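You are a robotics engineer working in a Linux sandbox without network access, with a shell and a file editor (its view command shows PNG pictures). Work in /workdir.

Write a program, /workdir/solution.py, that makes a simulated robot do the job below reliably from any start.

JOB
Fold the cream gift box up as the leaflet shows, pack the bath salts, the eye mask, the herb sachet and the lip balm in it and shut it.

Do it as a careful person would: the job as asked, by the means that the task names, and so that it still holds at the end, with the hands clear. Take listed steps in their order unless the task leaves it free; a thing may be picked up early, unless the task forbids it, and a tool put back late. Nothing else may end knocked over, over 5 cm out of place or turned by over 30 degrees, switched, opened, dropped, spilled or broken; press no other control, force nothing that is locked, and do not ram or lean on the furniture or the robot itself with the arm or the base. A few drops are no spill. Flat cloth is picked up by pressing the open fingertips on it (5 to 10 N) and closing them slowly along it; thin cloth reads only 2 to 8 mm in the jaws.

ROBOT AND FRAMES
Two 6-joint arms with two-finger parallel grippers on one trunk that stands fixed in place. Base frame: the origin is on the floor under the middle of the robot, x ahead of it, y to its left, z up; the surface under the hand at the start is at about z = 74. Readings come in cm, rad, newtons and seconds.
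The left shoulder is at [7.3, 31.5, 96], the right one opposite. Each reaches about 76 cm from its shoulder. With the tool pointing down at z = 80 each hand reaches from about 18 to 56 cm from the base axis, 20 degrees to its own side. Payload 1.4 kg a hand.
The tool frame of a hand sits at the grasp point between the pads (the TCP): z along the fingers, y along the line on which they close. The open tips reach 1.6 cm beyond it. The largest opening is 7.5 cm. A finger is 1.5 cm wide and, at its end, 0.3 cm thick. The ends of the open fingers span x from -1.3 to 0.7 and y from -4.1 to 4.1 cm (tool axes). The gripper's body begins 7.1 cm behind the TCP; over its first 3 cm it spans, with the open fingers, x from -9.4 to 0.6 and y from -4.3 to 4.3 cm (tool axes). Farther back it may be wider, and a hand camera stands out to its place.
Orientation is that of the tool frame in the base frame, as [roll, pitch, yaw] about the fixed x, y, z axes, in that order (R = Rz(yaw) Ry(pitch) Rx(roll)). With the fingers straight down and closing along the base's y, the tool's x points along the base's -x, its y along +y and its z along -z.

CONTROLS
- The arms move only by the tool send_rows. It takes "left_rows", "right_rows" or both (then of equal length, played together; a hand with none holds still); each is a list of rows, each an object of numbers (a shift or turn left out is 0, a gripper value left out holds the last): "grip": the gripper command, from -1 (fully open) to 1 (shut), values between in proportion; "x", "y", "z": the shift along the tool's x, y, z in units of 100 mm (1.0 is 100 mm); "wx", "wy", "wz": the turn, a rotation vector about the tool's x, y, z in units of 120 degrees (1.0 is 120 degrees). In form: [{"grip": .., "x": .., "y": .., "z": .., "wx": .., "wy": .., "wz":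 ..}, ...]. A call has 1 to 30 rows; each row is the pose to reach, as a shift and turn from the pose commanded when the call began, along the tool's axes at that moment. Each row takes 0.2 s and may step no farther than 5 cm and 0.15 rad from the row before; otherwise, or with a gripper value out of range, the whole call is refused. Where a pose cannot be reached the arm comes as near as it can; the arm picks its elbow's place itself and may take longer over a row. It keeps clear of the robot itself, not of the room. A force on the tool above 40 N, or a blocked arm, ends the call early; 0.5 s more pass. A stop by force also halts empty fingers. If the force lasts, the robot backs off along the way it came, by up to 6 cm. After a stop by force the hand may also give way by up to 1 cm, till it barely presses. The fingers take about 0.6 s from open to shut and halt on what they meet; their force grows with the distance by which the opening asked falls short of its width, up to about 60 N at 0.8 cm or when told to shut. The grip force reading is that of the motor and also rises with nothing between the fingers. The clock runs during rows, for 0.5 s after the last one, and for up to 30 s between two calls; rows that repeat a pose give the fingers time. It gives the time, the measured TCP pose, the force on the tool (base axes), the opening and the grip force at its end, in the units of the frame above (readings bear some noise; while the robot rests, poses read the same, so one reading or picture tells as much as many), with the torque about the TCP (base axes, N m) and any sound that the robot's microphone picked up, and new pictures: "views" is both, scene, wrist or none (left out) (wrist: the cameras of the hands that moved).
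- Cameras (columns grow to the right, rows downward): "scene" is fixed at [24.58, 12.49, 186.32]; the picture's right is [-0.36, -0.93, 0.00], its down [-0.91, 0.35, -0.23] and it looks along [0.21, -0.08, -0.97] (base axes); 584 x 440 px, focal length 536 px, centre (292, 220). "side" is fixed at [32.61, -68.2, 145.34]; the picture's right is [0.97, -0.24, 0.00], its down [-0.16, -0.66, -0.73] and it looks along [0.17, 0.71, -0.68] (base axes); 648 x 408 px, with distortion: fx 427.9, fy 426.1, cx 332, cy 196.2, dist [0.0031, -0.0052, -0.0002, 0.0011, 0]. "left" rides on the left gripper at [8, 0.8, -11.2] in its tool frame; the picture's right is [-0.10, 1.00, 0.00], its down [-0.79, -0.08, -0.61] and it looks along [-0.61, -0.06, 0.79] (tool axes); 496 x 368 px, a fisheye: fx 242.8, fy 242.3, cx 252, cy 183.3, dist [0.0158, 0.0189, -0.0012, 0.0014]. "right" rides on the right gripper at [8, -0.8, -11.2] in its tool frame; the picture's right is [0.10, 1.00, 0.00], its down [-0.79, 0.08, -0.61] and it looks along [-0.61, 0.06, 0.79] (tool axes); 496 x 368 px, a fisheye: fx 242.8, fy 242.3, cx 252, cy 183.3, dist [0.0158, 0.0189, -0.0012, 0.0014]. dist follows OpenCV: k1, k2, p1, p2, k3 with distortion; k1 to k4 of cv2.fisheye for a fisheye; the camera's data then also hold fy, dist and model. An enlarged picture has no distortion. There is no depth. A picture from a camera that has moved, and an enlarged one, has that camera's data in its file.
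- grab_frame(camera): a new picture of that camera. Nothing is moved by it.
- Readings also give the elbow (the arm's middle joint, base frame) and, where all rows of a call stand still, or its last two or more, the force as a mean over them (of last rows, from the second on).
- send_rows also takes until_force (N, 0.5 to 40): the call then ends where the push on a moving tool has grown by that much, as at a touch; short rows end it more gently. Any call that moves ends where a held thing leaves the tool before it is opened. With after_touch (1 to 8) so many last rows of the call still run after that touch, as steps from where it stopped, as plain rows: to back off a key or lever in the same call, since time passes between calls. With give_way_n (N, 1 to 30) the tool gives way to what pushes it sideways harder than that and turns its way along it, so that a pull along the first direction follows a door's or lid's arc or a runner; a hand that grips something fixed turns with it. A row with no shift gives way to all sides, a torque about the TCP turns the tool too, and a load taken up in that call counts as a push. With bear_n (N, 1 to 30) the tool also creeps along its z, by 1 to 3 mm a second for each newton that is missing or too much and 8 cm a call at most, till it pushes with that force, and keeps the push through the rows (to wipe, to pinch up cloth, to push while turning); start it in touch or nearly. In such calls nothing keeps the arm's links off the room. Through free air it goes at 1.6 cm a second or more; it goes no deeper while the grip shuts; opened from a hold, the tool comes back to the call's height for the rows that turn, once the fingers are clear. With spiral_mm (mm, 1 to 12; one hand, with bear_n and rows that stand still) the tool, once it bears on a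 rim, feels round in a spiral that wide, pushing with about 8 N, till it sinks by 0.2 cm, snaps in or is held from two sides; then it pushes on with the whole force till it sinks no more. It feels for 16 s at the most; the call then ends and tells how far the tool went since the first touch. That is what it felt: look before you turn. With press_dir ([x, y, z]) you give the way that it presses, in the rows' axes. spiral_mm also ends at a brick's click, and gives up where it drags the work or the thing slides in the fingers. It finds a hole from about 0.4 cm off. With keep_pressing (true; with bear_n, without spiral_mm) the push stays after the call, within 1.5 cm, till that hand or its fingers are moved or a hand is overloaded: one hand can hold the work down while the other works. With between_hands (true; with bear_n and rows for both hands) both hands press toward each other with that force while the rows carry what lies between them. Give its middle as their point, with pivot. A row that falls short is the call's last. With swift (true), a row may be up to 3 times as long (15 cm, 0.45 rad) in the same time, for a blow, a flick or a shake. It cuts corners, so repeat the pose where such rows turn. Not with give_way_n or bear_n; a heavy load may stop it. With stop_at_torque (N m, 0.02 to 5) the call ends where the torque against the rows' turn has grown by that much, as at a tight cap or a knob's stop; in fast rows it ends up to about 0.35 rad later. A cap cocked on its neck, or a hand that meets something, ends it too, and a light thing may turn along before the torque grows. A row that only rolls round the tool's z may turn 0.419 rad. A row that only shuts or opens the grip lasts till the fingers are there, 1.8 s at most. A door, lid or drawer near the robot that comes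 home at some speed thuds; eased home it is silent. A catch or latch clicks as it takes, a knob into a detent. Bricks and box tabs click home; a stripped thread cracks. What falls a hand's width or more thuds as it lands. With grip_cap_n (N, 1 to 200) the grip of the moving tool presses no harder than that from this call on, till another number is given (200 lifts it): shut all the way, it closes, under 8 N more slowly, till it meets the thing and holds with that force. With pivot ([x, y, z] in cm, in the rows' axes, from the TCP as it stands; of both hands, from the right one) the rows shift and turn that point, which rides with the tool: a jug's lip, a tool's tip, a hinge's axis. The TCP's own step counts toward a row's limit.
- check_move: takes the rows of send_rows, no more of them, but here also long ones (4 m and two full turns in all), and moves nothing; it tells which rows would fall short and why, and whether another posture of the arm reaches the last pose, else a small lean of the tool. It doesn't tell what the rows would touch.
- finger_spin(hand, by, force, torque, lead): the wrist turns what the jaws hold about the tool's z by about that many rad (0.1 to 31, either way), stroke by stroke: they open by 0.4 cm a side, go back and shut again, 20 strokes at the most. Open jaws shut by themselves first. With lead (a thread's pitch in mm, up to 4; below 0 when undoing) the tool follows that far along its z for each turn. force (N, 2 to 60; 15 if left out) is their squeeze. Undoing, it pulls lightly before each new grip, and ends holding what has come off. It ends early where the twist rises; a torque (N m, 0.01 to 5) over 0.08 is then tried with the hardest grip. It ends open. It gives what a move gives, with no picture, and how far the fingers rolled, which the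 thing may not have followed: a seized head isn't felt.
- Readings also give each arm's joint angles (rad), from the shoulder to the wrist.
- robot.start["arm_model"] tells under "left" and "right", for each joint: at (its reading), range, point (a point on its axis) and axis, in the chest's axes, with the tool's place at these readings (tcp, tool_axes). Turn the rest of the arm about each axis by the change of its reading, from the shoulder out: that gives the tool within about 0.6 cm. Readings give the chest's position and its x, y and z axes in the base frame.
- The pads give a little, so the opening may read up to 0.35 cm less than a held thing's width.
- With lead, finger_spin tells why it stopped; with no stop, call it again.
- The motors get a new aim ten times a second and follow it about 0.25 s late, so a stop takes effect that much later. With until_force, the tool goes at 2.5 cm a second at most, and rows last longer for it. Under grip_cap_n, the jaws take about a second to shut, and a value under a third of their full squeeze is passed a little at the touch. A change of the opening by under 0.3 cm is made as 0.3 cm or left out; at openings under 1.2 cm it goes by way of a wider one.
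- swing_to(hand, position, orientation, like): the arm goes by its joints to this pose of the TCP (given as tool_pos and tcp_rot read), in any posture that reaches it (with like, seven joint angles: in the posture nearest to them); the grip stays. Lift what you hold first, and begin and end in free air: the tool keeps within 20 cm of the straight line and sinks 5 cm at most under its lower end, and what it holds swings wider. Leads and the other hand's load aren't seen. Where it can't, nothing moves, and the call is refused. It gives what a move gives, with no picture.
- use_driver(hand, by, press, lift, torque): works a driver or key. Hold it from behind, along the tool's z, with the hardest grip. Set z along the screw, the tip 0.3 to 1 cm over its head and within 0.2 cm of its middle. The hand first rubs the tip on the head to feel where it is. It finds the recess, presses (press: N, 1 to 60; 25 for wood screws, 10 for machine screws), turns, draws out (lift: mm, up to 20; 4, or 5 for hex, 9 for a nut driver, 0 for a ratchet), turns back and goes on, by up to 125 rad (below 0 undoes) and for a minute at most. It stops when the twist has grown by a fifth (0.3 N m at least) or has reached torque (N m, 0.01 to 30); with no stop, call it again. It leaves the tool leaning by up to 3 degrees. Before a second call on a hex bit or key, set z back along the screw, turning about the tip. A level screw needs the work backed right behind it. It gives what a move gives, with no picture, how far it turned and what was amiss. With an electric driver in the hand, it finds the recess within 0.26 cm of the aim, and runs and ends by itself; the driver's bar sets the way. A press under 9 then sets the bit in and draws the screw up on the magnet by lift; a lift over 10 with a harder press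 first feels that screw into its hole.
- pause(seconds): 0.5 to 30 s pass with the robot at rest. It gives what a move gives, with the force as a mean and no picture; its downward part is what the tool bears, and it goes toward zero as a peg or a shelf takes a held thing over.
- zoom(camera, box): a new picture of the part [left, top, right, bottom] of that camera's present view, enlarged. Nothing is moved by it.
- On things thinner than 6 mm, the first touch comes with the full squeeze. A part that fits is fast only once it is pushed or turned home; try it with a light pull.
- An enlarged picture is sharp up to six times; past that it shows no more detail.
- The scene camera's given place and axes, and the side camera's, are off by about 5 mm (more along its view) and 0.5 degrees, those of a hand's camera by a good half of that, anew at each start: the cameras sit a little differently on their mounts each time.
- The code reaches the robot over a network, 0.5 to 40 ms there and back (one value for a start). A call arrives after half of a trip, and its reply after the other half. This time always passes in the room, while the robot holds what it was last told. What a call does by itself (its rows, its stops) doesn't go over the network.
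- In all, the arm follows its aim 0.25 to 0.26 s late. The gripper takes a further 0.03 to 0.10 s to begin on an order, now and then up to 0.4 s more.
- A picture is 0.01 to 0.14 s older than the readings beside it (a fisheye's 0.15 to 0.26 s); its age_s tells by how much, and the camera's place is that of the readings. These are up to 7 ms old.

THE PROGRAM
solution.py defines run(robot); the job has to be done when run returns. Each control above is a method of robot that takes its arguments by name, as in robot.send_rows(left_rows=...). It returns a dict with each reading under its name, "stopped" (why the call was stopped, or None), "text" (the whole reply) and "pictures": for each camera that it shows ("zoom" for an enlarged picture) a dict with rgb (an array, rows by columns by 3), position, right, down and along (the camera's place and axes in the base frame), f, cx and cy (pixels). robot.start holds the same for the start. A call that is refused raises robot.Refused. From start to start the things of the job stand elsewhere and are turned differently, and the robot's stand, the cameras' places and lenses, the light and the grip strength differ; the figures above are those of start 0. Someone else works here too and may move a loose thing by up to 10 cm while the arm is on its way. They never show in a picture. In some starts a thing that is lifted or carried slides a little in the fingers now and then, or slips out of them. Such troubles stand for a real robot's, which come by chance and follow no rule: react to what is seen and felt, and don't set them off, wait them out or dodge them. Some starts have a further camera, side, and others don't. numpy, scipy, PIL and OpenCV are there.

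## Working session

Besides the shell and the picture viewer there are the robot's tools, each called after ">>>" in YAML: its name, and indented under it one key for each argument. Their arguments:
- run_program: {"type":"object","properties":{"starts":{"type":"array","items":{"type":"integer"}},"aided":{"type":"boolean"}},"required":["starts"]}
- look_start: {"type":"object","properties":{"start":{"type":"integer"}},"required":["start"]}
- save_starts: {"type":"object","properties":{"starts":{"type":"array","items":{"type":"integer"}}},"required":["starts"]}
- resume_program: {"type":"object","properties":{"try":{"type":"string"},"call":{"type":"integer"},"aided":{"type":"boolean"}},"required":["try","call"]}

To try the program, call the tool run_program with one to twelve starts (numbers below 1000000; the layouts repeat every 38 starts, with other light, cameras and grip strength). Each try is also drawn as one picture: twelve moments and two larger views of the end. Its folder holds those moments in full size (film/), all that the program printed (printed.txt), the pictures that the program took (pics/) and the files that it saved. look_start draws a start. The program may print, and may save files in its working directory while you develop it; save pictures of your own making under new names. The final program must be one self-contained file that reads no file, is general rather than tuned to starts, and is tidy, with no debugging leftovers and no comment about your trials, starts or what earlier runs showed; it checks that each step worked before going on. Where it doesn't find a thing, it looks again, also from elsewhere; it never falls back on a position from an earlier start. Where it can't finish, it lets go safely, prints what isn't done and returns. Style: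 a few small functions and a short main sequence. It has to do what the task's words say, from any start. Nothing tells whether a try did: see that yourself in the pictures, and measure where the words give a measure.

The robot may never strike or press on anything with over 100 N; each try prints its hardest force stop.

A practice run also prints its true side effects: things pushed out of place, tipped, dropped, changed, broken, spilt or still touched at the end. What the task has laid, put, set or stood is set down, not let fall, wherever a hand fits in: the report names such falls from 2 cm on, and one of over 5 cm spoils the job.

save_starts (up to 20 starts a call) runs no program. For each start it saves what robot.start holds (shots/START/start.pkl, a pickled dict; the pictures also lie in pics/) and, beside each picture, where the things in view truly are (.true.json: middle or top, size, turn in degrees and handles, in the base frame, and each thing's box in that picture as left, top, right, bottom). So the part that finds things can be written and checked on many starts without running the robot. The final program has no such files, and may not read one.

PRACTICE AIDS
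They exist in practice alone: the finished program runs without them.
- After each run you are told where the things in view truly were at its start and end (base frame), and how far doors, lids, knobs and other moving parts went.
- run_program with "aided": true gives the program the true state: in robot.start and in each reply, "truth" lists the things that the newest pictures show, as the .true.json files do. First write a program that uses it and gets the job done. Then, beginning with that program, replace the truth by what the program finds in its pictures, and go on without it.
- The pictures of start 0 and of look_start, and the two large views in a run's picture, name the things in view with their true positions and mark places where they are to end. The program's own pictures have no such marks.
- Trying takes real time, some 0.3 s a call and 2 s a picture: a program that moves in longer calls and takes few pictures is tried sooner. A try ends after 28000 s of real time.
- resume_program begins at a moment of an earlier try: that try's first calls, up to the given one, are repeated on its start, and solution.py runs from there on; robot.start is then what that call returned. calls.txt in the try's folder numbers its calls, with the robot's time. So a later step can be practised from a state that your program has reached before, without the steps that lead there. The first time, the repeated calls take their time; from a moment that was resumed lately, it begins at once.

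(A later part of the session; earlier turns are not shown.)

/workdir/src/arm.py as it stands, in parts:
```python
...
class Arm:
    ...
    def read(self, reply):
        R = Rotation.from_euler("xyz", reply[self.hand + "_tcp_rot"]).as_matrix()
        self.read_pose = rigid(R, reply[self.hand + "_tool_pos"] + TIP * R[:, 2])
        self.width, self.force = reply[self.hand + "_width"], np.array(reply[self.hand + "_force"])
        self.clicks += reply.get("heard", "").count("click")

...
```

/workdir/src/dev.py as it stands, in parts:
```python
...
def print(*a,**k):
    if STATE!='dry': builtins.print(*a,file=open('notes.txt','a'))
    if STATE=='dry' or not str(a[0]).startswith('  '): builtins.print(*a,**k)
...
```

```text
truly, at the end (base frame, cm): cream gift box middle [37.5, -9.4, 74.1], turned 177.0 degrees; bath salts middle [33.5, -6.4, 75.3], turned 176.0 degrees; cream gift box inside top [37.5, -9.6, 74.3], turned 177.0 degrees; eye mask middle [33.4, -13.1, 75.2], turned 177.0 degrees; herb sachet middle [40.5, -13.3, 75.2], turned 179.0 degrees; lip balm middle [41.8, -7.2, 75.3], turned 177.0 degrees; cream gift box right back ear middle [31.3, -16.7, 76.6], turned to 89.5 degrees (shut 90.0, open 0.0); cream gift box back wall middle [37.1, -17.4, 76.6], turned to 87.6 degrees (shut 90.0, open 0.0); cream gift box left back ear middle [43.1, -17.3, 76.6], turned to 89.4 degrees (shut 90.0, open 0.0); cream gift box right lid wing middle [29.2, -9.5, 76.8], turned to 88.1 degrees (shut 90.0, open 0.0); cream gift box lid middle [37.5, -10.1, 78.7], turned to 95.0 degrees (shut 90.0, open 0.0); cream gift box right side middle [28.9, -9.0, 76.6], turned to 89.7 degrees (shut 90.0, open 0.0); cream gift box left lid wing middle [45.7, -10.3, 76.8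], turned to 88.7 degrees (shut 90.0, open 0.0); cream gift box left side middle [46.2, -9.8, 76.6], turned to 89.7 degrees (shut 90.0, open 0.0)
truly, parts that move: cream gift box right front ear turns from 90 (shut) to 0 (open) degrees: -0 at the start, -6 to 147.7 on the way, 89.6 at the end; cream gift box inner wall turns from 90 (shut) to 0 (open) degrees: 0 at the start, 0 to 122.4 on the way, 104.6 at the end; cream gift box wall top turns from 90 (shut) to 0 (open) degrees: -0 at the start, -0.2 to 82.6 on the way, 74.3 at the end; cream gift box front wall turns from 90 (shut) to 0 (open) degrees: -0 at the start, -7.9 to 90.6 on the way, 89.7 at the end; cream gift box right side turns from 90 (shut) to 0 (open) degrees: 0 at the start, -2.8 to 137.4 on the way, 89.7 at the end; cream gift box left front ear turns from 90 (shut) to 0 (open) degrees: -0 at the start, -14.3 to 133.6 on the way, 89.6 at the end; cream gift box right back ear turns from 90 (shut) to 0 (open) degrees: 0 at the start, -6 to 149.7 on the way, 89.5 at the end; cream gift box left side turns from 90 (shut) to 0 (open) degrees: 0 at the start, 0 to 141.4 on the way, 89.7 at the end
== survey 0 t=0
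== ready 29 t=50
== sides 139 t=200
== ears 248 t=428
== up 319 t=557
== front 378 t=655
== back 443 t=782
== lid 513 t=935
== check 513 t=935
== pack 627 t=1080
== shut 713 t=1221

start 399: the program ran to its end; ended at 1201 s after 712 calls; force stops 0; side effects: none; picture: runs/102_start399/film.png
truly, at the start (base frame, cm): cream gift box middle [48.1, -12.8, 74.1], turned -166.0 degrees; bath salts middle [47.6, 37.9, 76.2], turned -173.0 degrees; cream gift box inside top [48.1, -13.0, 74.3], turned -166.0 degrees; eye mask middle [47.8, 30.3, 76.1], turned -178.0 degrees; herb sachet middle [48.8, 15.1, 76.1], turned -179.0 degrees; lip balm middle [48.7, 22.7, 76.2], turned -172.0 degrees; cream gift box right front ear middle [34.7, -5.4, 74.1], turned to -0.0 degrees (shut 90.0, open 0.0); cream gift box right side middle [37.3, -15.6, 74.1], turned to 0.0 degrees (shut 90.0, open 0.0); cream gift box wall top middle [44.8, 0.0, 74.1], turned to -0.0 degrees (shut 90.0, open 0.0); cream gift box front wall middle [45.5, -2.7, 74.1], turned to -0.0 degrees (shut 90.0, open 0.0); cream gift box inner wall middle [44.1, 2.6, 74.1], turned to 0.0 degrees (shut 90.0, open 0.0); gift board middle [48.4, 26.5, 74.6], turned -176.0 degrees; cream gift box right back ear middle [39.9, -25.6, 74.1], turned to 0.0 degrees (shut 90.0, open 0.0); cream gift box back wall middle [50.7, -22.8, 74.1], turned to -0.0 degrees (shut 90.0, open 0.0); cream gift box left front ear middle [56.2, 0.1, 74.1], turned to -0.0 degrees (shut 90.0, open 0.0); cream gift box left side middle [58.8, -10.0, 74.1], turned to 0.0 degrees (shut 90.0, open 0.0)
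truly, at the end (base frame, cm): cream gift box middle [42.9, -8.7, 74.1], turned 144.0 degrees; bath salts middle [47.5, -8.2, 75.3], turned 144.0 degrees; cream gift box inside top [42.8, -8.8, 74.3], turned 144.0 degrees; eye mask middle [37.4, -9.3, 75.2], turned 144.0 degrees; herb sachet middle [41.4, -3.9, 75.2], turned 143.0 degrees; lip balm middle [43.8, -14.0, 75.3], turned 144.0 degrees; cream gift box left back ear middle [43.2, -18.3, 76.6], turned to 89.4 degrees (shut 90.0, open 0.0); cream gift box back wall middle [38.2, -15.2, 76.6], turned to 87.6 degrees (shut 90.0, open 0.0); cream gift box right back ear middle [33.7, -11.3, 76.6], turned to 89.4 degrees (shut 90.0, open 0.0); gift board middle [48.4, 26.5, 74.6], turned -176.0 degrees; cream gift box lid middle [42.5, -9.3, 78.7], turned to 95.0 degrees (shut 90.0, open 0.0); cream gift box left lid wing middle [49.3, -14.0, 76.8], turned to 88.2 degrees (shut 90.0, open 0.0); cream gift box left side middle [49.9, -13.9, 76.6], turned to 89.7 degrees (shut 90.0, open 0.0); cream gift box right lid wing middle [36.0, -4.2, 76.8], turned to 88.6 degrees (shut 90.0, open 0.0); cream gift box right side middle [35.9, -3.6, 76.6], turned to 89.7 degrees (shut 90.0, open 0.0)
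truly, parts that move: cream gift box right front ear turns from 90 (shut) to 0 (open) degrees: -0 at the start, -3.2 to 149.9 on the way, 89.6 at the end; cream gift box right side turns from 90 (shut) to 0 (open) degrees: 0 at the start, 0 to 136.1 on the way, 89.7 at the end; cream gift box wall top turns from 90 (shut) to 0 (open) degrees: -0 at the start, -0.3 to 83.5 on the way, 83.2 at the end; cream gift box front wall turns from 90 (shut) to 0 (open) degrees: -0 at the start, -5.4 to 90.5 on the way, 89.5 at the end; cream gift box inner wall turns from 90 (shut) to 0 (open) degrees: 0 at the start, 0 to 120.5 on the way, 95.9 at the end; cream gift box right back ear turns from 90 (shut) to 0 (open) degrees: 0 at the start, -3.2 to 150.2 on the way, 89.4 at the end; cream gift box back wall turns from 90 (shut) to 0 (open) degrees: -0 at the start, -1.5 to 90.5 on the way, 87.6 at the end; cream gift box left front ear turns from 90 (shut) to 0 (open) degrees: -0 at the start, -12.5 to 135.4 on the way, 89.6 at the end
== survey 0 t=0
== ready 29 t=49
== sides 155 t=219
== ears 266 t=458
== up 322 t=550
== front 399 t=667
== back 466 t=797
== lid 537 t=947
== check 537 t=947
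== pack 641 t=1087
== shut 712 t=1201

start 400: the program ran to its end; ended at 1437 s after 819 calls; force stops 0; side effects: none; picture: runs/102_start400/film.png
truly, at the start (base frame, cm): cream gift box middle [42.8, -7.8, 74.1], turned 158.0 degrees; bath salts middle [52.2, 38.7, 76.2], turned -142.0 degrees; cream gift box inside top [42.8, -8.0, 74.3], turned 158.0 degrees; eye mask middle [56.2, 32.2, 76.1], turned -147.0 degrees; herb sachet middle [64.8, 19.7, 76.1], turned -148.0 degrees; lip balm middle [60.8, 26.2, 76.2], turned -141.0 degrees; cream gift box right side middle [32.5, -3.6, 74.1], turned to -0.0 degrees (shut 90.0, open 0.0); cream gift box right back ear middle [28.7, -13.2, 74.1], turned to 0.0 degrees (shut 90.0, open 0.0); cream gift box right front ear middle [36.5, 6.1, 74.1], turned to -0.0 degrees (shut 90.0, open 0.0); cream gift box back wall middle [38.9, -17.5, 74.1], turned to -0.0 degrees (shut 90.0, open 0.0); cream gift box front wall middle [46.8, 1.8, 74.1], turned to -0.0 degrees (shut 90.0, open 0.0); cream gift box wall top middle [47.8, 4.3, 74.1], turned to -0.0 degrees (shut 90.0, open 0.0); cream gift box right lid wing middle [25.7, -23.0, 74.1], turned to 0.0 degrees (shut 90.0, open 0.0); cream gift box inner wall middle [48.8, 6.9, 74.1], turned to -0.0 degrees (shut 90.0, open 0.0); cream gift box lid middle [35.2, -26.6, 74.1], turned to -0.0 degrees (shut 90.0, open 0.0); cream gift box left side middle [53.1, -12.1, 74.1], turned to -0.0 degrees (shut 90.0, open 0.0)
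truly, at the end (base frame, cm): cream gift box middle [44.2, 17.2, 74.1], turned 143.0 degrees; bath salts middle [40.5, 18.7, 75.3], turned 141.0 degrees; cream gift box inside top [44.1, 17.0, 74.3], turned 143.0 degrees; eye mask middle [37.8, 15.3, 75.2], turned 141.0 degrees; herb sachet middle [45.0, 13.7, 75.2], turned 144.0 degrees; lip balm middle [43.4, 10.3, 75.3], turned 144.0 degrees; cream gift box right side middle [37.3, 22.4, 76.6], turned to 89.7 degrees (shut 90.0, open 0.0); cream gift box right lid wing middle [37.3, 21.8, 76.8], turned to 87.9 degrees (shut 90.0, open 0.0); cream gift box right front ear middle [44.2, 26.7, 76.6], turned to 89.6 degrees (shut 90.0, open 0.0); cream gift box wall top middle [48.8, 23.2, 79.1], turned to 79.0 degrees (shut 90.0, open 0.0); cream gift box right back ear middle [34.9, 14.7, 76.6], turned to 89.4 degrees (shut 90.0, open 0.0); cream gift box inner wall middle [48.6, 22.9, 76.8], turned to 100.0 degrees (shut 90.0, open 0.0); cream gift box front wall middle [49.0, 23.5, 76.6], turned to 89.5 degrees (shut 90.0, open 0.0); cream gift box lid flap middle [48.3, 22.5, 76.4], turned to 84.9 degrees (shut 90.0, open 0.0); cream gift box lid middle [43.8, 16.6, 78.7], turned to 94.8 degrees (shut 90.0, open 0.0); cream gift box back wall middle [39.4, 10.8, 76.6], turned to 87.6 degrees (shut 90.0, open 0.0)
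truly, parts that move: cream gift box right side turns from 90 (shut) to 0 (open) degrees: -0 at the start, -0 to 136.7 on the way, 89.7 at the end; cream gift box right back ear turns from 90 (shut) to 0 (open) degrees: 0 at the start, -4.5 to 148.3 on the way, 89.4 at the end; cream gift box right front ear turns from 90 (shut) to 0 (open) degrees: -0 at the start, -4.5 to 149.7 on the way, 89.6 at the end; cream gift box back wall turns from 90 (shut) to 0 (open) degrees: -0 at the start, -1.6 to 90.5 on the way, 87.6 at the end; cream gift box front wall turns from 90 (shut) to 0 (open) degrees: -0 at the start, -5 to 90.6 on the way, 89.5 at the end; cream gift box wall top turns from 90 (shut) to 0 (open) degrees: -0 at the start, -0.2 to 80.3 on the way, 79 at the end; cream gift box right lid wing turns from 90 (shut) to 0 (open) degrees: 0 at the start, -0.4 to 152.6 on the way, 87.9 at the end; cream gift box inner wall turns from 90 (shut) to 0 (open) degrees: -0 at the start, -0 to 130.8 on the way, 100 at the end
== survey 0 t=0
== ready 29 t=49
== sides 154 t=220
== ears 272 t=476
== up 339 t=592
== front 429 t=738
== back 496 t=862
== lid 570 t=1027
== check 570 t=1027
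== pack 676 t=1169
Taking it up again: the tuck flap catches on the front wall
Taking it up again: the tuck flap catches on the front wall
Taking it up again: the hands find no room for it
TROUBLE the hands find no room for it
== trouble 819 t=1437

start 401: the program ran to its end; ended at 1334 s after 772 calls; force stops 0; side effects: none; picture: runs/102_start401/film.png
truly, at the start (base frame, cm): cream gift box middle [43.5, -28.6, 74.1], turned 171.0 degrees; bath salts middle [52.9, 0.2, 76.2], turned 19.0 degrees; cream gift box inside top [43.5, -28.7, 74.3], turned 171.0 degrees; eye mask middle [51.2, 7.6, 76.1], turned 14.0 degrees; herb sachet middle [46.8, 22.1, 76.1], turned 13.0 degrees; lip balm middle [48.6, 14.7, 76.2], turned 20.0 degrees; cream gift box right front ear middle [34.1, -16.5, 74.1], turned to -0.0 degrees (shut 90.0, open 0.0); cream gift box right side middle [32.5, -26.9, 74.1], turned to 0.0 degrees (shut 90.0, open 0.0); cream gift box front wall middle [45.0, -18.3, 74.1], turned to -0.0 degrees (shut 90.0, open 0.0); cream gift box wall top middle [45.5, -15.6, 74.1], turned to -0.0 degrees (shut 90.0, open 0.0); cream gift box inner wall middle [45.9, -12.8, 74.1], turned to 0.0 degrees (shut 90.0, open 0.0); cream gift box right back ear middle [31.0, -37.1, 74.1], turned to 0.0 degrees (shut 90.0, open 0.0); cream gift box left front ear middle [56.0, -19.9, 74.1], turned to -0.0 degrees (shut 90.0, open 0.0); cream gift box back wall middle [42.0, -38.8, 74.1], turned to -0.0 degrees (shut 90.0, open 0.0); cream gift box left side middle [54.5, -30.2, 74.1], turned to 0.0 degrees (shut 90.0, open 0.0); cream gift box left back ear middle [52.9, -40.4, 74.1], turned to 0.0 degrees (shut 90.0, open 0.0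)
truly, at the end (base frame, cm): cream gift box middle [37.4, -9.3, 74.1], turned 150.0 degrees; bath salts middle [41.7, -8.6, 75.3], turned -29.0 degrees; cream gift box inside top [37.3, -9.4, 74.3], turned 150.0 degrees; herb sachet middle [35.6, -4.8, 75.2], turned -30.0 degrees; cream gift box left back ear middle [38.7, -18.8, 76.6], turned to 89.4 degrees (shut 90.0, open 0.0); cream gift box back wall middle [33.4, -16.2, 76.6], turned to 87.6 degrees (shut 90.0, open 0.0); cream gift box right back ear middle [28.5, -12.9, 76.6], turned to 89.4 degrees (shut 90.0, open 0.0); cream gift box lid middle [37.1, -9.9, 78.7], turned to 95.0 degrees (shut 90.0, open 0.0); cream gift box left lid wing middle [44.3, -13.8, 76.8], turned to 89.3 degrees (shut 90.0, open 0.0); cream gift box left side middle [44.9, -13.6, 76.6], turned to 89.7 degrees (shut 90.0, open 0.0); cream gift box right lid wing middle [30.0, -5.6, 76.8], turned to 87.9 degrees (shut 90.0, open 0.0); cream gift box right side middle [29.9, -4.9, 76.6], turned to 89.7 degrees (shut 90.0, open 0.0)
truly, parts that move: cream gift box right front ear turns from 90 (shut) to 0 (open) degrees: -0 at the start, -9.1 to 150 on the way, 89.6 at the end; cream gift box right side turns from 90 (shut) to 0 (open) degrees: 0 at the start, 0 to 138.9 on the way, 89.7 at the end; cream gift box front wall turns from 90 (shut) to 0 (open) degrees: -0 at the start, -3.1 to 90.6 on the way, 89.6 at the end; cream gift box wall top turns from 90 (shut) to 0 (open) degrees: -0 at the start, -0.2 to 80.6 on the way, 75.2 at the end; cream gift box inner wall turns from 90 (shut) to 0 (open) degrees: 0 at the start, 0 to 122.6 on the way, 103.6 at the end; cream gift box right back ear turns from 90 (shut) to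 0 (open) degrees: 0 at the start, -9.1 to 150.8 on the way, 89.4 at the end; cream gift box left front ear turns from 90 (shut) to 0 (open) degrees: -0 at the start, -6.9 to 141.9 on the way, 89.6 at the end; cream gift box back wall turns from 90 (shut) to 0 (open) degrees: -0 at the start, -2.7 to 90.5 on the way, 87.6 at the end
== survey 0 t=0
== ready 29 t=48
== sides 182 t=275
Taking it up again: a move was stopped: row 1 (row 1: the arm can't take that pose from this posture; short by 0.0 cm and 0.052 rad)
== ears 308 t=532
== up 378 t=653
== front 436 t=744
== back 504 t=880
== lid 580 t=1050
== check 580 t=1050
== pack 685 t=1195
== shut 772 t=1334
```

```bash
cd /workdir; for s in 382 385 395 397 400; do echo == $s; awk '/== pack/{f=1} f' runs/102_start$s/notes.txt | awk '/87>[0-9]+ 68>/{g=1} g' | cut -c1-135 | awk '{print} /Taking/{c=1} c&&c++>2{exit}' | tail -n 14; done
```

```text
== 382
     776 87>85 68>73 90>98 [ 0.43 -3.36  9.  ] lack [-0.43 -0.62  0.23] F [ 0.  -0.9  3.4]
     777 87>85 68>74 90>100 [ 0.43 -3.42  8.7 ] lack [-0.43 -0.37  0.5 ] F [ 0.  -0.5  3.4]
     778 87>85 68>74 90>102 [ 0.45 -3.33  8.7 ] lack [-0.45 -0.46  0.5 ] F [ 0.  -1.1  3.4]
     779 87>85 72>75 90>103 [ 0.47 -3.39  8.55] lack [-0.47 -0.63 -0.09] F [ 0.  -1.5  3.2]
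     780 87>86 75>80 90>102 [ 0.57 -3.62  7.28] lack [-0.57 -0.58  0.42] F [ 0.  -0.3  3. ]
     781 87>86 78>82 90>100 [ 0.53 -3.78  6.82] lack [-0.53 -0.57  0.13] F [-0.  -0.8  2.8]
     782 87>87 82>84 90>99 [ 0.47 -3.92  6.36] lack [-0.47 -0.52 -0.17] F [ 0.  -0.5  2.6]
     783 87>87 82>87 90>94 [ 0.64 -3.98  5.88] lack [-0.64 -0.86  0.74] F [-0.  3.  1.]
     784 87>87 82>89 90>91 [ 0.86 -4.82  5.63] lack [-0.86 -0.56  1.27] F [-0.  3. -0.]
     785 87>87 82>89 90>90 [ 0.74 -6.79  5.95] lack [-0.74  0.26  1.28] F [-0.  3. -0.]
     786 87>87 95>90 90>89 [ 0.71 -6.99  5.88] lack [-0.71  0.31 -1.58] F [0.  3.5 0. ]
Taking it up again: the tuck flap catches on the front wall
  locate 795 [0.23, 0.77] moved 3.4 off -0.9 -0.6 -0.3 fE+=85(90) b=83(87) lid=55(90) flap=72(89)
  locate 795 [0.96] moved 0.1 off -1.0 -0.7 -0.2 fE+=85(90) bE+=85(89) flap=80(89)
== 385
     701 87>85 68>72 90>106 [-1.97 -3.55  9.1 ] lack [-0.03 -0.43  0.13] F [-0.  -0.8  3.9]
     702 87>85 68>72 90>108 [-1.92 -3.61  9.23] lack [-0.08 -0.18 -0.03] F [-0.  -0.4  3.7]
     703 87>85 68>73 90>108 [-1.9  -3.7   8.85] lack [-0.1  -0.09  0.35] F [-0.  -0.   3.6]
     704 87>85 72>74 90>108 [-1.88 -3.81  8.58] lack [-0.12 -0.22 -0.12] F [-0.  -0.7  3.4]
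     705 87>86 75>79 90>108 [-1.76 -4.03  7.31] lack [-0.24 -0.18  0.4 ] F [-0.  -0.   3.1]
     706 87>86 78>81 90>108 [-1.78 -4.18  6.82] lack [-0.22 -0.17  0.12] F [ 0.  -0.8  2.9]
     707 87>86 82>82 90>107 [-1.95 -4.3   6.57] lack [-0.05 -0.14 -0.39] F [ 0.  -0.8  2.7]
     708 87>87 82>87 90>91 [-1.8  -4.54  5.86] lack [-0.2  -0.31  0.76] F [-0.  3.  1.]
     709 87>87 82>88 90>90 [-1.34 -5.31  5.85] lack [-0.66 -0.07  1.06] F [-0.  3.  0.]
     710 87>87 82>88 90>90 [-1.18 -6.77  6.1 ] lack [-0.82  0.24  1.13] F [-0.  3.  0.]
     711 87>87 95>90 90>89 [-3.13 -7.3   5.51] lack [ 1.13  0.62 -1.22] F [-0.   3.5 -0. ]
Taking it up again: the tuck flap catches on the front wall
  locate 720 [0.25, 0.8] moved 4.1 off -0.5 -0.1 -0.3 bE+=83(90) b=79(87) lid=45(90) flap=62(89) bE-=81(90)
  locate 720 [0.97] moved 0.0 off -0.5 -0.1 -0.3 bE+=84(90) fE+=85(90) flap=65(89) bE-=81(90)
== 395
     730 87>85 68>73 90>100 [-1.69 -3.79  8.9 ] lack [-0.31 -0.19  0.32] F [-0.   0.1  3.6]
     731 87>85 68>73 90>105 [-1.66 -3.72  8.92] lack [-0.34 -0.07  0.28] F [ 0.  -0.4  3.5]
     732 87>85 68>73 90>108 [-1.68 -3.57  8.9 ] lack [-0.32 -0.23  0.3 ] F [ 0.  -0.9  3.5]
     733 87>85 72>75 90>108 [-1.67 -3.68  8.52] lack [-0.33 -0.34 -0.06] F [-0.  -1.1  3.3]
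     734 87>86 75>78 90>107 [-1.7  -3.98  7.72] lack [-0.3  -0.23 -0.02] F [-0.  -0.3  3.1]
     735 87>86 78>82 90>104 [-1.67 -4.25  6.74] lack [-0.33 -0.1   0.21] F [ 0.  -0.   2.8]
     736 87>86 82>82 90>104 [-2.09 -4.37  6.85] lack [ 0.09 -0.07 -0.67] F [-0.  -0.5  2.6]
     737 87>87 82>87 90>91 [-1.79 -4.56  5.98] lack [-0.21 -0.29  0.65] F [-0.  3.  1.]
     738 87>87 82>88 90>90 [-1.33 -5.26  5.9 ] lack [-0.67 -0.12  1.01] F [-0.  3. -0.]
     739 87>87 82>88 90>90 [-1.13 -6.94  6.19] lack [-0.87  0.41  1.03] F [-0.  3. -0.]
     740 87>87 95>90 90>89 [-1.24 -7.1   5.57] lack [-0.76  0.42 -1.28] F [0.  3.5 0. ]
Taking it up again: the tuck flap catches on the front wall
  locate 749 [0.25, 0.17] moved 1.2 off -1.4 -2.1 -1.5 bE+=84(90) top=77(81) inner=102(98) b=48(87) flap=62(89) lid=48(90) bE-=84(90)
  locate 749 [0.68] moved 0.3 off -1.3 -2.1 -0.6 s+=94(89) bE+=84(90) f=60(90) top=77(81) inner=102(98) b=112(87) flap=71(89) lid=58(90
== 397
     791 87>85 68>73 90>107 [-1.44 -3.61  8.89] lack [-0.56 -0.37  0.33] F [ 0.  -1.   3.8]
     792 87>85 68>72 90>110 [-1.5  -3.6   9.13] lack [-0.5  -0.19  0.07] F [ 0.  -1.1  3.7]
     793 87>85 68>73 90>110 [-1.48 -3.64  8.87] lack [-0.52 -0.15  0.33] F [ 0.  -0.8  3.6]
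     794 87>85 72>75 90>110 [-1.52 -3.79  8.47] lack [-0.48 -0.23 -0.01] F [ 0.  -1.2  3.4]
     795 87>86 75>77 90>110 [-1.66 -3.95  7.78] lack [-0.34 -0.26 -0.07] F [ 0.  -0.6  3.1]
     796 87>86 78>81 90>109 [-1.7  -4.26  6.55] lack [-0.3  -0.09  0.4 ] F [-0.  -0.1  2.9]
     797 87>86 82>80 90>108 [-2.08 -4.35  6.76] lack [ 0.08 -0.09 -0.58] F [ 0.  -1.   2.7]
     798 87>87 82>87 90>91 [-1.52 -4.76  5.82] lack [-0.48 -0.09  0.8 ] F [-0.  3.  1.]
     799 87>87 82>88 90>91 [-1.29 -5.31  5.85] lack [-0.71 -0.07  1.06] F [-0.  3.  0.]
     800 87>87 82>88 90>90 [-1.11 -6.78  6.03] lack [-0.89  0.25  1.2 ] F [-0.  3.  0.]
     801 87>87 95>90 90>89 [-1.27 -7.01  5.35] lack [-0.73  0.33 -1.05] F [ 0.   3.5 -0. ]
Taking it up again: the tuck flap catches on the front wall
  locate 810 [0.24, 0.91] moved 3.2 off 0.2 0.0 -0.6 bE+=80(90) bE-=83(89) lid=84(90) flap=75(89)
  locate 810 [0.97] moved 0.0 off 0.2 0.0 -0.5 bE+=81(90) bE-=83(89) flap=65(89)
== 400
     723 87>85 68>73 90>107 [ 0.24 -3.74  9.12] lack [-0.24 -0.23  0.1 ] F [ 0.  -1.1  3.6]
     724 87>85 68>73 90>109 [ 0.24 -3.74  9.14] lack [-0.24 -0.05  0.06] F [ 0.  -0.8  3.6]
     725 87>85 68>73 90>109 [ 0.24 -3.74  9.16] lack [-0.24 -0.05  0.04] F [ 0.  -0.7  3.5]
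     726 87>86 72>76 90>109 [ 0.29 -3.91  8.35] lack [-0.29 -0.11  0.11] F [ 0.  -0.5  3.3]
     727 87>86 75>78 90>108 [ 0.24 -4.11  7.68] lack [-0.24 -0.1   0.03] F [ 0.  -0.6  3.1]
     728 87>86 78>82 90>106 [ 0.27 -4.32  6.74] lack [-0.27 -0.03  0.21] F [-0.  -0.4  2.8]
     729 87>87 82>84 90>106 [ 0.27 -4.41  6.21] lack [-0.27 -0.03 -0.03] F [ 0.  -0.8  2.7]
     730 87>87 82>88 90>95 [ 0.32 -4.62  5.82] lack [-0.32 -0.23  0.81] F [0. 3. 1.]
     731 87>87 82>88 90>90 [ 0.63 -5.48  5.91] lack [-0.63  0.1   1.  ] F [ 0.  3. -0.]
     732 87>87 82>88 90>90 [ 0.73 -6.94  6.05] lack [-0.73  0.41  1.18] F [ 0.  3. -0.]
     733 87>87 95>90 90>89 [ 0.73 -7.12  5.87] lack [-0.73  0.44 -1.57] F [0.  3.5 0. ]
Taking it up again: the tuck flap catches on the front wall
  locate 742 [0.3, 0.72] moved 3.5 off -0.1 -0.5 -0.4 bE+=85(89) b=83(87) lid=65(90) flap=68(89) bE-=82(89)
  locate 742 [0.98] moved 0.0 off -0.1 -0.5 -0.4 bE+=85(89) wing+=84(88) flap=62(89) bE-=82(89)
```

```bash
cd /workdir && for s in 395 400 397; do echo == $s; awk '/== pack/{f=1} f' runs/102_start$s/notes.txt | awk '/Taking/{g=1} g' | grep -v '^     [0-9]' | cut -c1-170 | awk '!(/plan/&&p){print} {p=/plan/}' | head -42; done
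```

```text
== 395
Taking it up again: the tuck flap catches on the front wall
  locate 749 [0.25, 0.17] moved 1.2 off -1.4 -2.1 -1.5 bE+=84(90) top=77(81) inner=102(98) b=48(87) flap=62(89) lid=48(90) bE-=84(90)
  locate 749 [0.68] moved 0.3 off -1.3 -2.1 -0.6 s+=94(89) bE+=84(90) f=60(90) top=77(81) inner=102(98) b=112(87) flap=71(89) lid=58(90) bE-=84(90)
  locate 752 [0.84, 0.06, 0.84, 0.06] moved 0.0 right [ 0.01 -0.01  0.  ] off -1.3 -2.1 -0.5 s+=94(89) bE+=84(90) f=60(90) top=77(81) inner=102(98) b=48(87) flap=62(89) l
  locate 752 [0.75, 0.8] moved 0.1 right [-0.32  0.06 -0.25] off -1.4 -2.1 -0.6 s+=94(89) bE+=84(90) f=60(90) top=77(81) inner=103(98) b=117(87) flap=72(89) lid=59(90) wi
  locate 754 [0.55, 0.05, 0.45, 0.35] moved 0.1 right [0.15 0.04 0.  ] off -1.3 -2.1 -0.5 s+=94(89) bE+=84(90) f=60(90) top=77(81) inner=103(98) b=47(87) flap=62(89) lid=
  locate 754 [0.68, 0.79] moved 0.3 right [-0.19  0.28 -0.02] off -1.1 -1.8 -0.6 s+=95(89) bE+=84(90) f=65(90) top=77(81) inner=103(98) b=114(87) flap=74(89) lid=63(90) w
  look 754 expected b=48 lid=48 flap=62 | off -1.1 -1.8 -0.6 s+=95(89) bE+=84(90) f=65(90) top=77(81) inner=103(98) b=114(87) flap=74(89) lid=63(90) wing-=72(89) bE-=84(9
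  plan 3.2 at [ 35.   -18.   180.01] right (0, -12, 1) pin (0, 24, -1) 0.2s
  locate 757 [0.73, 0.55, 0.78, 0.58] moved 0.1 right [-0.07  0.31 -0.09] off -1.1 -1.8 -0.6 s+=95(89) bE+=84(90) f=65(90) top=77(81) inner=103(98) b=114(87) flap=74(89) 
  locate 767 [0.77, 0.69] moved 7.5 right [-3.29 -2.39 -0.03] off -0.2 -1.5 0.1 bE+=84(90) f=66(90) top=77(81) inner=104(98) b=111(88) flap=77(85) lid=66(95) wing-=74(89)
  locate 767 [0.88, 0.71] moved 0.0 right [-0.    0.05 -0.  ] off -0.2 -1.5 0.0 bE+=108(90) f=67(90) top=77(81) inner=104(98) b=110(88) flap=78(85) lid=67(95) wing-=74(89
  look 767 expected  | off -0.2 -1.5 0.0 bE+=108(90) f=67(90) top=77(81) inner=104(98) b=110(88) flap=78(85) lid=67(95) wing-=74(89) bE-=104(90)
  slid True [ 35.   -18.    73.99 180.01] [ 36.24 -19.71  74.   172.06]
  plan 11.7 at [ 38.    -6.   195.01] right (0, 0, 1) pin (2, 24, -1) 0.2s
  locate 770 [0.89, 0.66] moved 0.1 right [-0.06 -0.04  0.08] off -0.1 -1.5 0.0 bE+=108(90) f=67(90) top=77(81) inner=104(98) b=110(88) flap=79(85) lid=67(95) wing-=75(89
  !! 775 stopped stopped in row 4 (right hand): the held thing left the tool; the commanded pose is now the measured one
  locate 781 [0.01, 0.01, 0.61, 0.21] moved 23.6 right [-7.98 -4.94  0.24] off -4.9 0.8 -0.8 bE+=108(90) f=67(90) top=77(82) inner=104(98) b=110(-56) flap=79(84) lid=67(9
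  look 781 expected  | off -4.9 0.8 -0.8 bE+=108(90) f=67(90) top=77(82) inner=104(98) b=110(-56) flap=79(84) lid=67(95) wing-=75(88) bE-=104(89)
  slid True [ 35.   -14.    74.   180.01] [ 20.32 -13.62  73.99 116.22]
  plan 7.1 at [ 38.    -6.   195.01] right (0, 0, 1) pin (2, 24, -1) 0.2s
  !! 782 heard thud
  !! text 782 ['heard: thud']
  locate 784 [0.07, 0.0, 0.0, 0.0] moved 0.8 right [ 0.26 -0.31 -0.  ] off -11.0 21.6 93.5 bE+=108(90) f=67(90) top=77(82) inner=104(98) b=111(-56) flap=78(84) lid=67(95)
  locate 794 [0.0, 0.0, 0.0, 0.94] moved 22.8 right [-16.52 -10.77   0.04] off -10.8 7.4 165.5 bE+=108(90) f=67(90) top=77(82) inner=104(98) b=111(-56) flap=78(84) lid=67
  locate 794 [0.0, 0.0, 0.0, 0.77] moved 1.9 right [-1.17  2.97  0.04] off -10.9 7.1 172.8 bE+=108(90) top=77(82) inner=104(98) b=111(-56) flap=75(84) lid=67(95) wing-=75
  look 794 expected  | off -10.9 7.1 172.8 bE+=108(90) top=77(82) inner=104(98) b=111(-56) flap=75(84) lid=67(95) wing-=75(88) bE-=104(89)
  slid True [ 35.   -14.    73.99 180.01] [ 20.07 -28.51  74.01 196.78]
  plan 6.7 at [ 38.    -6.   195.01] right (0, 0, 1) pin (2, 24, -1) 0.2s
  locate 798 [0.0, 0.0, 0.0, 0.0] moved 0.0 right [0. 0. 0.] off -10.9 7.1 172.8 bE+=108(90) top=77(82) inner=104(98) b=111(-56) flap=75(84) lid=67(95) wing-=75(88) bE-=1
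  locate 808 [0.0, 0.0, 0.65, 0.94] moved 17.7 right [-14.95   8.75   0.03] off -11.3 29.3 158.6 bE+=108(90) top=77(82) inner=104(98) b=111(-56) flap=75(84) lid=67(95) wi
  look 808 expected  | off -11.3 29.3 158.6 bE+=108(90) top=77(82) inner=104(98) b=111(-56) flap=75(84) lid=67(95) wing-=77(88) bE-=104(89)
  slid True [ 35.   -14.    74.01 180.01] [ 19.72  -6.33  74.   182.58]
Taking it up again: the hands find no room for it
  locate 811 [0.73] moved 0.1 off -11.3 29.3 158.3 bE+=108(90) top=77(82) inner=104(98) b=110(-56) flap=75(84) lid=67(95) wing-=78(88) bE-=104(89)
  locate 814 [0.71, 0.0, 0.58, 0.0] moved 0.0 right [ 0.02 -0.02 -0.  ] off -11.2 29.3 158.3 bE+=108(90) top=77(82) inner=104(98) b=110(-56) flap=75(84) lid=67(95) wing-=
  locate 814 [0.34, 0.0, 0.6, 0.0] moved 5.7 right [ 0.26 -4.73  0.  ] off -11.2 24.5 153.8 bE+=108(90) top=77(82) inner=104(98) b=110(-56) flap=75(84) lid=122(95) wing-=
  locate 816 [0.62, 0.0, 0.62, 0.0] moved 0.1 right [ 0.    0.14 -0.  ] off -11.2 24.7 153.8 bE+=108(90) top=77(82) inner=104(98) b=110(-56) flap=75(84) lid=122(95) wing-
  look 816 expected  | off -11.2 24.7 153.8 bE+=108(90) top=77(82) inner=104(98) b=110(-56) flap=75(84) lid=122(95) wing-=80(88) bE-=104(89)
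  plan 4.9 at [ 35.   -14.   180.01] right (-2, 0, 1) pin (2, 24, -1) 0.2s
  locate 819 [0.0, 0.4, 0.68, 0.6] moved 16.4 right [-0.18 16.28  0.06] off -11.0 40.8 155.2 bE+=108(90) top=77(82) inner=104(98) b=110(-56) flap=75(84) lid=122(95) wing-
Taking it up again: the box has been moved
== 400
Taking it up again: the tuck flap catches on the front wall
  locate 742 [0.3, 0.72] moved 3.5 off -0.1 -0.5 -0.4 bE+=85(89) b=83(87) lid=65(90) flap=68(89) bE-=82(89)
  locate 742 [0.98] moved 0.0 off -0.1 -0.5 -0.4 bE+=85(89) wing+=84(88) flap=62(89) bE-=82(89)
  locate 745 [0.95, 0.49] moved 0.1 right [0.07 0.03 0.05] off -0.0 -0.5 -0.3 bE+=85(89) b=43(87) wing+=84(88) lid=60(90) flap=78(89) bE-=82(89)
  locate 745 [0.95, 0.82] moved 0.1 right [-0.01  0.12  0.14] off -0.1 -0.5 -0.5 bE+=85(89) b=-95(87) wing+=84(88) lid=46(90) flap=77(89) wing-=118(89) bE-=82(89)
  locate 747 [0.73, 0.91] moved 0.2 right [ 0.19  0.2  -0.02] off 0.1 -0.4 -0.3 wing+=84(88) flap=64(89) wing-=118(89) bE-=84(89)
  locate 747 [0.94, 0.91] moved 0.1 right [ 0.11  0.07 -0.01] off 0.1 -0.4 -0.2 b=83(87) wing+=83(88) flap=75(89) wing-=118(89) bE-=84(89)
  look 747 expected b=48 lid=48 flap=62 | off 0.1 -0.4 -0.2 b=83(87) wing+=83(88) lid=91(90) flap=75(89) wing-=118(89) bE-=84(89)
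  plan 2.6 at [ 44.29  -6.56 142.81] right (0, -12, 1) pin (0, 24, 1) 0.3s
  locate 750 [0.95, 0.85] moved 0.2 left [-0.47 -0.6   0.45] off -0.0 -0.4 -0.5 b=83(87) wing+=83(88) flap=75(89) wing-=118(89) bE-=84(89)
  locate 754 [0.95, 0.8] moved 0.1 right [-0.09  0.05  0.19] off 0.0 -0.4 -0.5 b=83(87) wing+=82(88) flap=75(89) wing-=118(89) bE-=84(89)
  locate 765 [0.45, 0.85, 0.88, 0.84] moved 1.7 left [ 0.25 -1.19  0.01] off 0.0 -0.4 -0.7 bE+=86(90) b=86(90) wing+=82(88) lid=73(92) flap=81(88) wing-=118(89) bE-=84(90
Taking it up again: the tuck flap catches on the front wall
  !! 789 heard thud, thud
  !! text 789 ['heard: thud, thud']
  locate 791 [0.0, 0.94] moved 44.6 off -0.0 0.5 88.6 b=71(88) wing+=82(88) lid=48(94) flap=62(85) wing-=118(88) bE-=84(89)
  locate 791 [0.92] moved 0.4 off 0.1 0.3 89.4 b=76(88) wing+=82(88) lid=20(94) flap=62(85) wing-=118(88) bE-=84(89)
  locate 794 [0.76, 0.26, 0.71, 0.26] moved 0.4 left [0.25 0.33 0.  ] off -0.2 0.6 89.5 b=70(88) wing+=82(88) lid=26(94) flap=59(85) wing-=118(88) bE-=84(89)
  locate 794 [0.88, 0.64] moved 0.1 left [-0.18  0.1   0.25] off -0.2 0.5 89.4 b=72(88) wing+=80(88) lid=101(94) flap=55(85) wing-=65(88) bE-=84(89)
  locate 796 [0.68, 0.35, 0.63, 0.36] moved 0.1 left [0.07 0.05 0.01] off -0.2 0.6 89.4 b=70(88) wing+=79(88) lid=26(94) flap=58(85) wing-=65(88) bE-=84(89)
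  locate 796 [0.74, 0.59] moved 0.0 left [-0.04 -0.03  0.04] off -0.2 0.5 89.4 b=71(88) wing+=79(88) lid=105(94) s-=109(90) flap=51(85) wing-=63(88) bE-=84(89)
  look 796 expected b=48 lid=48 flap=62 | off -0.2 0.5 89.4 b=71(88) wing+=79(88) lid=105(94) s-=109(90) flap=51(85) wing-=63(88) bE-=84(89)
  plan 2.3 at [ 38.   -10.   165.01] right (0, -12, 1) pin (0, 24, 1) 0.2s
  locate 799 [0.24, 0.9, 0.5, 0.92] moved 1.2 left [-0.04 -0.18  0.3 ] off -0.1 -0.3 87.8 b=72(88) wing+=81(88) lid=108(94) s-=110(90) flap=48(85) wing-=63(88) bE-=84(89)
  locate 809 [0.0, 0.0, 0.0, 0.0] moved 0.0 left [0. 0. 0.] off -7.1 -26.3 22.2 b=72(88) wing+=81(88) lid=108(95) s-=110(90) flap=48(85) wing-=63(88) bE-=84(89)
  locate 809 [0.0, 0.0, 0.0, 0.0] moved 0.0 left [0. 0. 0.] off -7.1 -26.3 22.2 b=136(88) f=84(90) wing+=81(88) lid=111(95) s-=125(90) flap=48(85) wing-=62(88) bE-=84(89)
  look 809 expected  | off -7.1 -26.3 22.2 b=136(88) f=84(90) wing+=81(88) lid=111(95) s-=125(90) flap=48(85) wing-=62(88) bE-=84(89)
  slid True [ 38.   -10.    73.99 165.01] [ 37.15  -9.13  73.96 165.25]
Taking it up again: the hands find no room for it
  locate 814 [0.0, 0.0] moved 0.0 off -7.1 -26.3 22.2 b=136(88) f=84(90) wing+=81(88) lid=111(95) s-=125(90) flap=48(85) wing-=62(88) bE-=84(89)
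  locate 814 [0.0, 0.0] moved 0.0 off -7.1 -26.3 22.2 s+=84(90) bE+=84(89) b=135(88) f=99(90) wing+=81(88) lid=111(95) s-=101(90) flap=48(85) wing-=64(88)
  locate 817 [0.0, 0.0, 0.0, 0.0] moved 0.0 right [0. 0. 0.] off -7.1 -26.3 22.2 s+=84(90) bE+=84(89) b=135(88) f=99(90) wing+=81(88) lid=111(95) s-=101(90) flap=48(85) w
  locate 817 [0.0, 0.01, 0.0, 0.0] moved 2.3 right [-1.63 -0.38  0.06] off -8.6 -26.4 25.7 s+=84(90) bE+=84(89) fE+=-13(90) b=135(88) f=123(90) wing+=81(88) lid=111(95) s
  locate 819 [0.0, 0.0, 0.0, 0.0] moved 0.0 right [0. 0. 0.] off -8.6 -26.4 25.7 s+=84(90) bE+=84(89) fE+=-13(90) b=135(88) f=123(90) wing+=81(88) lid=111(95) s-=101(90) 
  locate 819 [0.0, 0.0, 0.0, 0.0] moved 0.0 right [0. 0. 0.] off -8.6 -26.4 25.7 s+=84(90) bE+=84(89) fE+=-13(90) b=137(88) f=121(90) wing+=81(88) lid=111(95) s-=110(90) 
  look 819 expected  | off -8.6 -26.4 25.7 s+=84(90) bE+=84(89) fE+=-13(90) b=137(88) f=121(90) wing+=81(88) lid=111(95) s-=110(90) flap=48(85) wing-=65(88) fE-=94(90)
TROUBLE the hands find no room for it
== trouble 819 t=1437
  == real 2132 cpu 374 [ 35.57  -9.17 168.71] off -8.6 -26.4 25.7 s+=84(90) bE+=84(89) fE+=-13(90) b=137(88) f=121(90) wing+=81(88) lid=111(95) s-=110(90) flap=48(85) win
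== 397
Taking it up again: the tuck flap catches on the front wall
  locate 810 [0.24, 0.91] moved 3.2 off 0.2 0.0 -0.6 bE+=80(90) bE-=83(89) lid=84(90) flap=75(89)
  locate 810 [0.97] moved 0.0 off 0.2 0.0 -0.5 bE+=81(90) bE-=83(89) flap=65(89)
  locate 813 [0.6, 0.12, 0.97, 0.43] moved 0.1 right [-0.06  0.12  0.47] off 0.3 0.1 -0.5 bE+=81(90) bE-=82(89) lid=65(90) flap=98(89)
  locate 813 [0.98, 0.9] moved 0.1 right [ 0.02 -0.02 -0.14] off 0.3 0.0 -0.7 bE+=82(90) bE-=82(89) flap=84(89)
  locate 815 [0.78, 0.89] moved 0.2 right [ 0.02  0.   -0.01] off 0.2 0.1 -0.5 bE+=82(90) bE-=83(89) flap=58(89)
  locate 815 [0.98, 0.9] moved 0.1 right [-0.12  0.01 -0.04] off 0.2 0.1 -0.7 bE+=82(90) bE-=82(89) flap=84(89)
  look 815 expected b=48 lid=48 flap=62 | off 0.2 0.1 -0.7 b=85(87) bE+=82(90) bE-=82(89) lid=89(90) flap=84(89)
  plan 2.6 at [ 44.58  -6.78 142.36] right (0, -12, 1) pin (0, 24, 1) 0.5s
  locate 818 [0.98, 0.8] moved 0.0 left [-0.31  0.16  0.77] off 0.2 0.2 -0.6 bE+=82(90) bE-=82(89) flap=84(89)
  locate 822 [0.98, 0.86] moved 0.1 right [-0.29  0.01  0.16] off 0.1 0.2 -0.6 bE+=82(89) bE-=82(89) flap=84(89)
  locate 833 [0.9, 0.76] moved 1.0 left [ 0.09 -0.64 -0.01] off 0.2 0.2 -0.1 bE+=82(90) bE-=82(90) lid=69(95)
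Taking it up again: the tuck flap catches on the front wall
  locate 859 [0.24, 0.74] moved 3.6 off 0.3 0.1 -0.8 bE+=82(89) bE-=83(89) lid=77(95) flap=61(85)
  locate 859 [0.99] moved 0.0 off 0.2 0.1 -0.7 bE+=83(89) bE-=83(89) flap=58(85)
  locate 862 [0.61, 0.02, 0.18, 0.26] moved 0.1 right [ 0.03  0.03 -0.  ] off 0.3 0.1 -0.7 b=49(88) bE+=83(89) bE-=83(89) lid=48(95) flap=62(85)
  locate 862 [0.9, 0.88] moved 0.3 right [-0.16  0.15 -0.  ] off 0.1 -0.1 -0.9 b=92(88) bE+=84(89) bE-=84(89) flap=55(85)
  locate 864 [0.74, 0.91] moved 0.1 right [-0.07  0.09 -0.06] off 0.1 -0.0 -0.8 bE+=84(89) bE-=85(89) lid=87(95) flap=54(85)
  locate 864 [0.99, 0.9] moved 0.1 right [ 0.08  0.04 -0.01] off 0.1 -0.0 -0.8 bE+=84(89) bE-=85(89)
  look 864 expected b=48 lid=48 flap=62 | off 0.1 -0.0 -0.8 b=87(88) bE+=84(89) bE-=85(89) lid=95(95) flap=81(85)
  plan 10.7 at [ 38.   -10.   165.01] right (0, -12, 1) pin (2, 24, 1) 0.2s
  locate 867 [0.99, 0.87] moved 0.1 right [ 0.03  0.1  -0.07] off 0.1 -0.0 -0.7 bE+=84(89) bE-=84(89)
  !! 872 stopped stopped in row 5 (right hand): the held thing left the tool; the commanded pose is now the measured one
  locate 878 [0.16, 0.08, 0.65, 0.31] moved 8.3 right [-8.08  1.91  0.05] off -8.5 0.0 -0.6 bE+=84(89) bE-=85(89)
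  look 878 expected  | off -8.5 0.0 -0.6 bE+=84(89) bE-=85(89)
  slid True [ 35.   -14.    74.01 180.01] [ 26.08 -13.07  74.   179.45]
  plan 3.3 at [ 38.   -10.   165.01] right (0, -12, 1) pin (2, 24, 1) 0.2s
  locate 881 [0.09, 0.0, 0.93, 0.9] moved 17.8 right [17.62 -0.18  0.02] off -0.0 -0.1 -0.2 bE-=85(89)
Taking it up again: the box has been moved
  locate 886 [0.97] moved 0.1 off 0.0 -0.1 -0.4 fE+=85(90) bE+=85(89) bE-=85(89)
  locate 889 [0.98, 0.98] moved 0.1 right [0.09 0.1  0.23] off 0.1 -0.1 -0.6 fE+=85(90) fE-=86(90)
  locate 891 [0.98, 0.99] moved 0.0 right [0.04 0.01 0.02] off 0.1 -0.1 -0.5 fE+=85(90) fE-=85(90) bE+=85(89) bE-=85(89)
  look 891 expected  | off 0.1 -0.1 -0.5 fE+=85(90) fE-=85(90) bE+=85(89) bE-=85(89)
  plan 3.2 at [ 38.   -10.   165.01] right (0, -12, 1) pin (2, 24, 1) 0.2s
  locate 894 [0.98, 0.97] moved 0.1 right [ 0.04 -0.1   0.04] off 0.1 -0.1 -0.5 fE+=85(90) fE-=85(90) bE+=85(89) bE-=85(89) lid=99(95)
  !! 898 stopped stopped in row 10 (right hand): the held thing left the tool; the commanded pose is now the measured one
  locate 905 [0.12, 0.0, 0.4, 0.05] moved 10.4 right [-7.96 -0.82  0.05] off -7.4 4.1 -0.6 fE+=85(90) fE-=85(90) bE+=85(89) bE-=85(89) lid=99(95) flap=81(85)
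  locate 905 [0.83, 0.0, 0.82, 0.0] moved 0.2 right [-0.    0.16  0.01] off -7.3 4.3 -0.8 f=80(90) fE+=85(90) fE-=85(90) b=83(88) bE+=85(89) bE-=85(89) lid=7(95) flap=81(
  look 905 expected  | off -7.3 4.3 -0.8 f=80(90) fE+=85(90) fE-=85(90) b=83(88) bE+=85(89) bE-=85(89) lid=7(95) flap=81(85)
  slid True [ 38.   -10.    73.98 165.01] [ 30.05  -7.89  74.01 153.18]
  plan 8.1 at [ 30.05  -7.89 153.18] right (0, -12, 1) pin (0, 12, 1) 0.2s
  locate 908 [0.0, 0.0, 0.12, 0.07] moved 0.1 right [ 0.04 -0.07 -0.  ] off -15.4 8.2 -0.9 f=80(90) fE+=85(90) fE-=85(90) b=83(88) bE+=85(89) bE-=85(89) lid=7(95)
```

```bash
cd /workdir && sed -n '/^def fit_box/,/^def fit_fingertips/p' src/est.py | head -90; sed -n '/^def find_box/,/^def /p' src/see.py src/est.py| head -40; python3 - <<'EOF'
import glob,re
for f in sorted(glob.glob('/workdir/runs/099_*/notes.txt')+glob.glob('/workdir/runs/102_*/notes.txt')):
    L=open(f).read().split('\n'); out=[]
    for k,l in enumerate(L):
        if l.startswith('== pack'): pk=k
    for k,l in enumerate(L):
        if 'tuck flap catches' in l: break
        m=re.match(r'  locate (\d+) \[(.*?)\]',l)
        if m and not L[k+1].startswith('  locate '+m[1]):
            s=eval(m[2]+','); n=2 if ('left' in l or 'right' in l) else 1
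            best=max(s[0],s[-n])
            if best<0.72: out.append((m[1],s))
    print(f[14:26],out)
EOF
```

```text
def fit_box(view):
    """Brings the belief in line with the box's outline in a picture. Returns the share of it that was found, and notes
    how well each panel is borne out."""
    belief = view.belief
    belief.assume("sway", 0, SPREAD["sway"])
    before = belief.x.copy()
    for most in (45, 25, 14, 8, 4, 3):
        panel, points, normal = outlines(view)
        if len(panel) < 10:
            return 0.0
        uv, J = belief.slopes(lambda: view.pixels(place_points(panel_poses(belief)[panel], points)),
                              view.unknowns + ["box", "creases"])
        J = np.einsum("ni,nij->nj", normal, J)
        reach = np.clip(2.5 * np.sqrt(((J @ belief.P) * J).sum(1)), 3, most)
        miss, found, dark = nearest_edges(view, uv, normal, reach)
        P = belief.fuse(before, J[found], miss[found], np.ones(found.sum()), reach[found] / 4, EDGE_WORTH)
    belief.P, found = P, found & (np.abs(miss) < 2)
    view.support = np.bincount(panel, np.where(found, 3, dark - 1), len(PANELS))[1:]
    return found.sum() / ((found | ~dark).sum() + 2)


def fit_fingertips(view):
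def find_box(view, xs, ys, turns):
    poses = np.array(list(folded(view.belief.angles).values()))[EDGE_PANEL[::3]]
    points = np.vstack([place_points(poses, (EDGE_POINT + out * EDGE_OUT)[::3]) for out in (-2.0, -0.5, 0.5)])
    return best_place(view, view.card, points, np.repeat([1, 1, -1], len(poses)), xs, ys, turns)[1]


def find_leaflet(view, edge):
099_start100 [('545', (0.22, 0.72, 0.71, 0.88))]
099_start107 []
099_start42/ []
099_start51/ [('784', (0.49, 0.86))]
099_start52/ [('818', (0.67,))]
099_start61/ []
099_start71/ []
099_start76/ []
099_start84/ []
099_start86/ [('184', (0.7, 0.91))]
102_start382 []
102_start385 []
102_start386 []
102_start387 []
102_start389 []
102_start392 []
102_start395 []
102_start397 []
102_start398 []
102_start399 []
102_start400 []
102_start401 []
```

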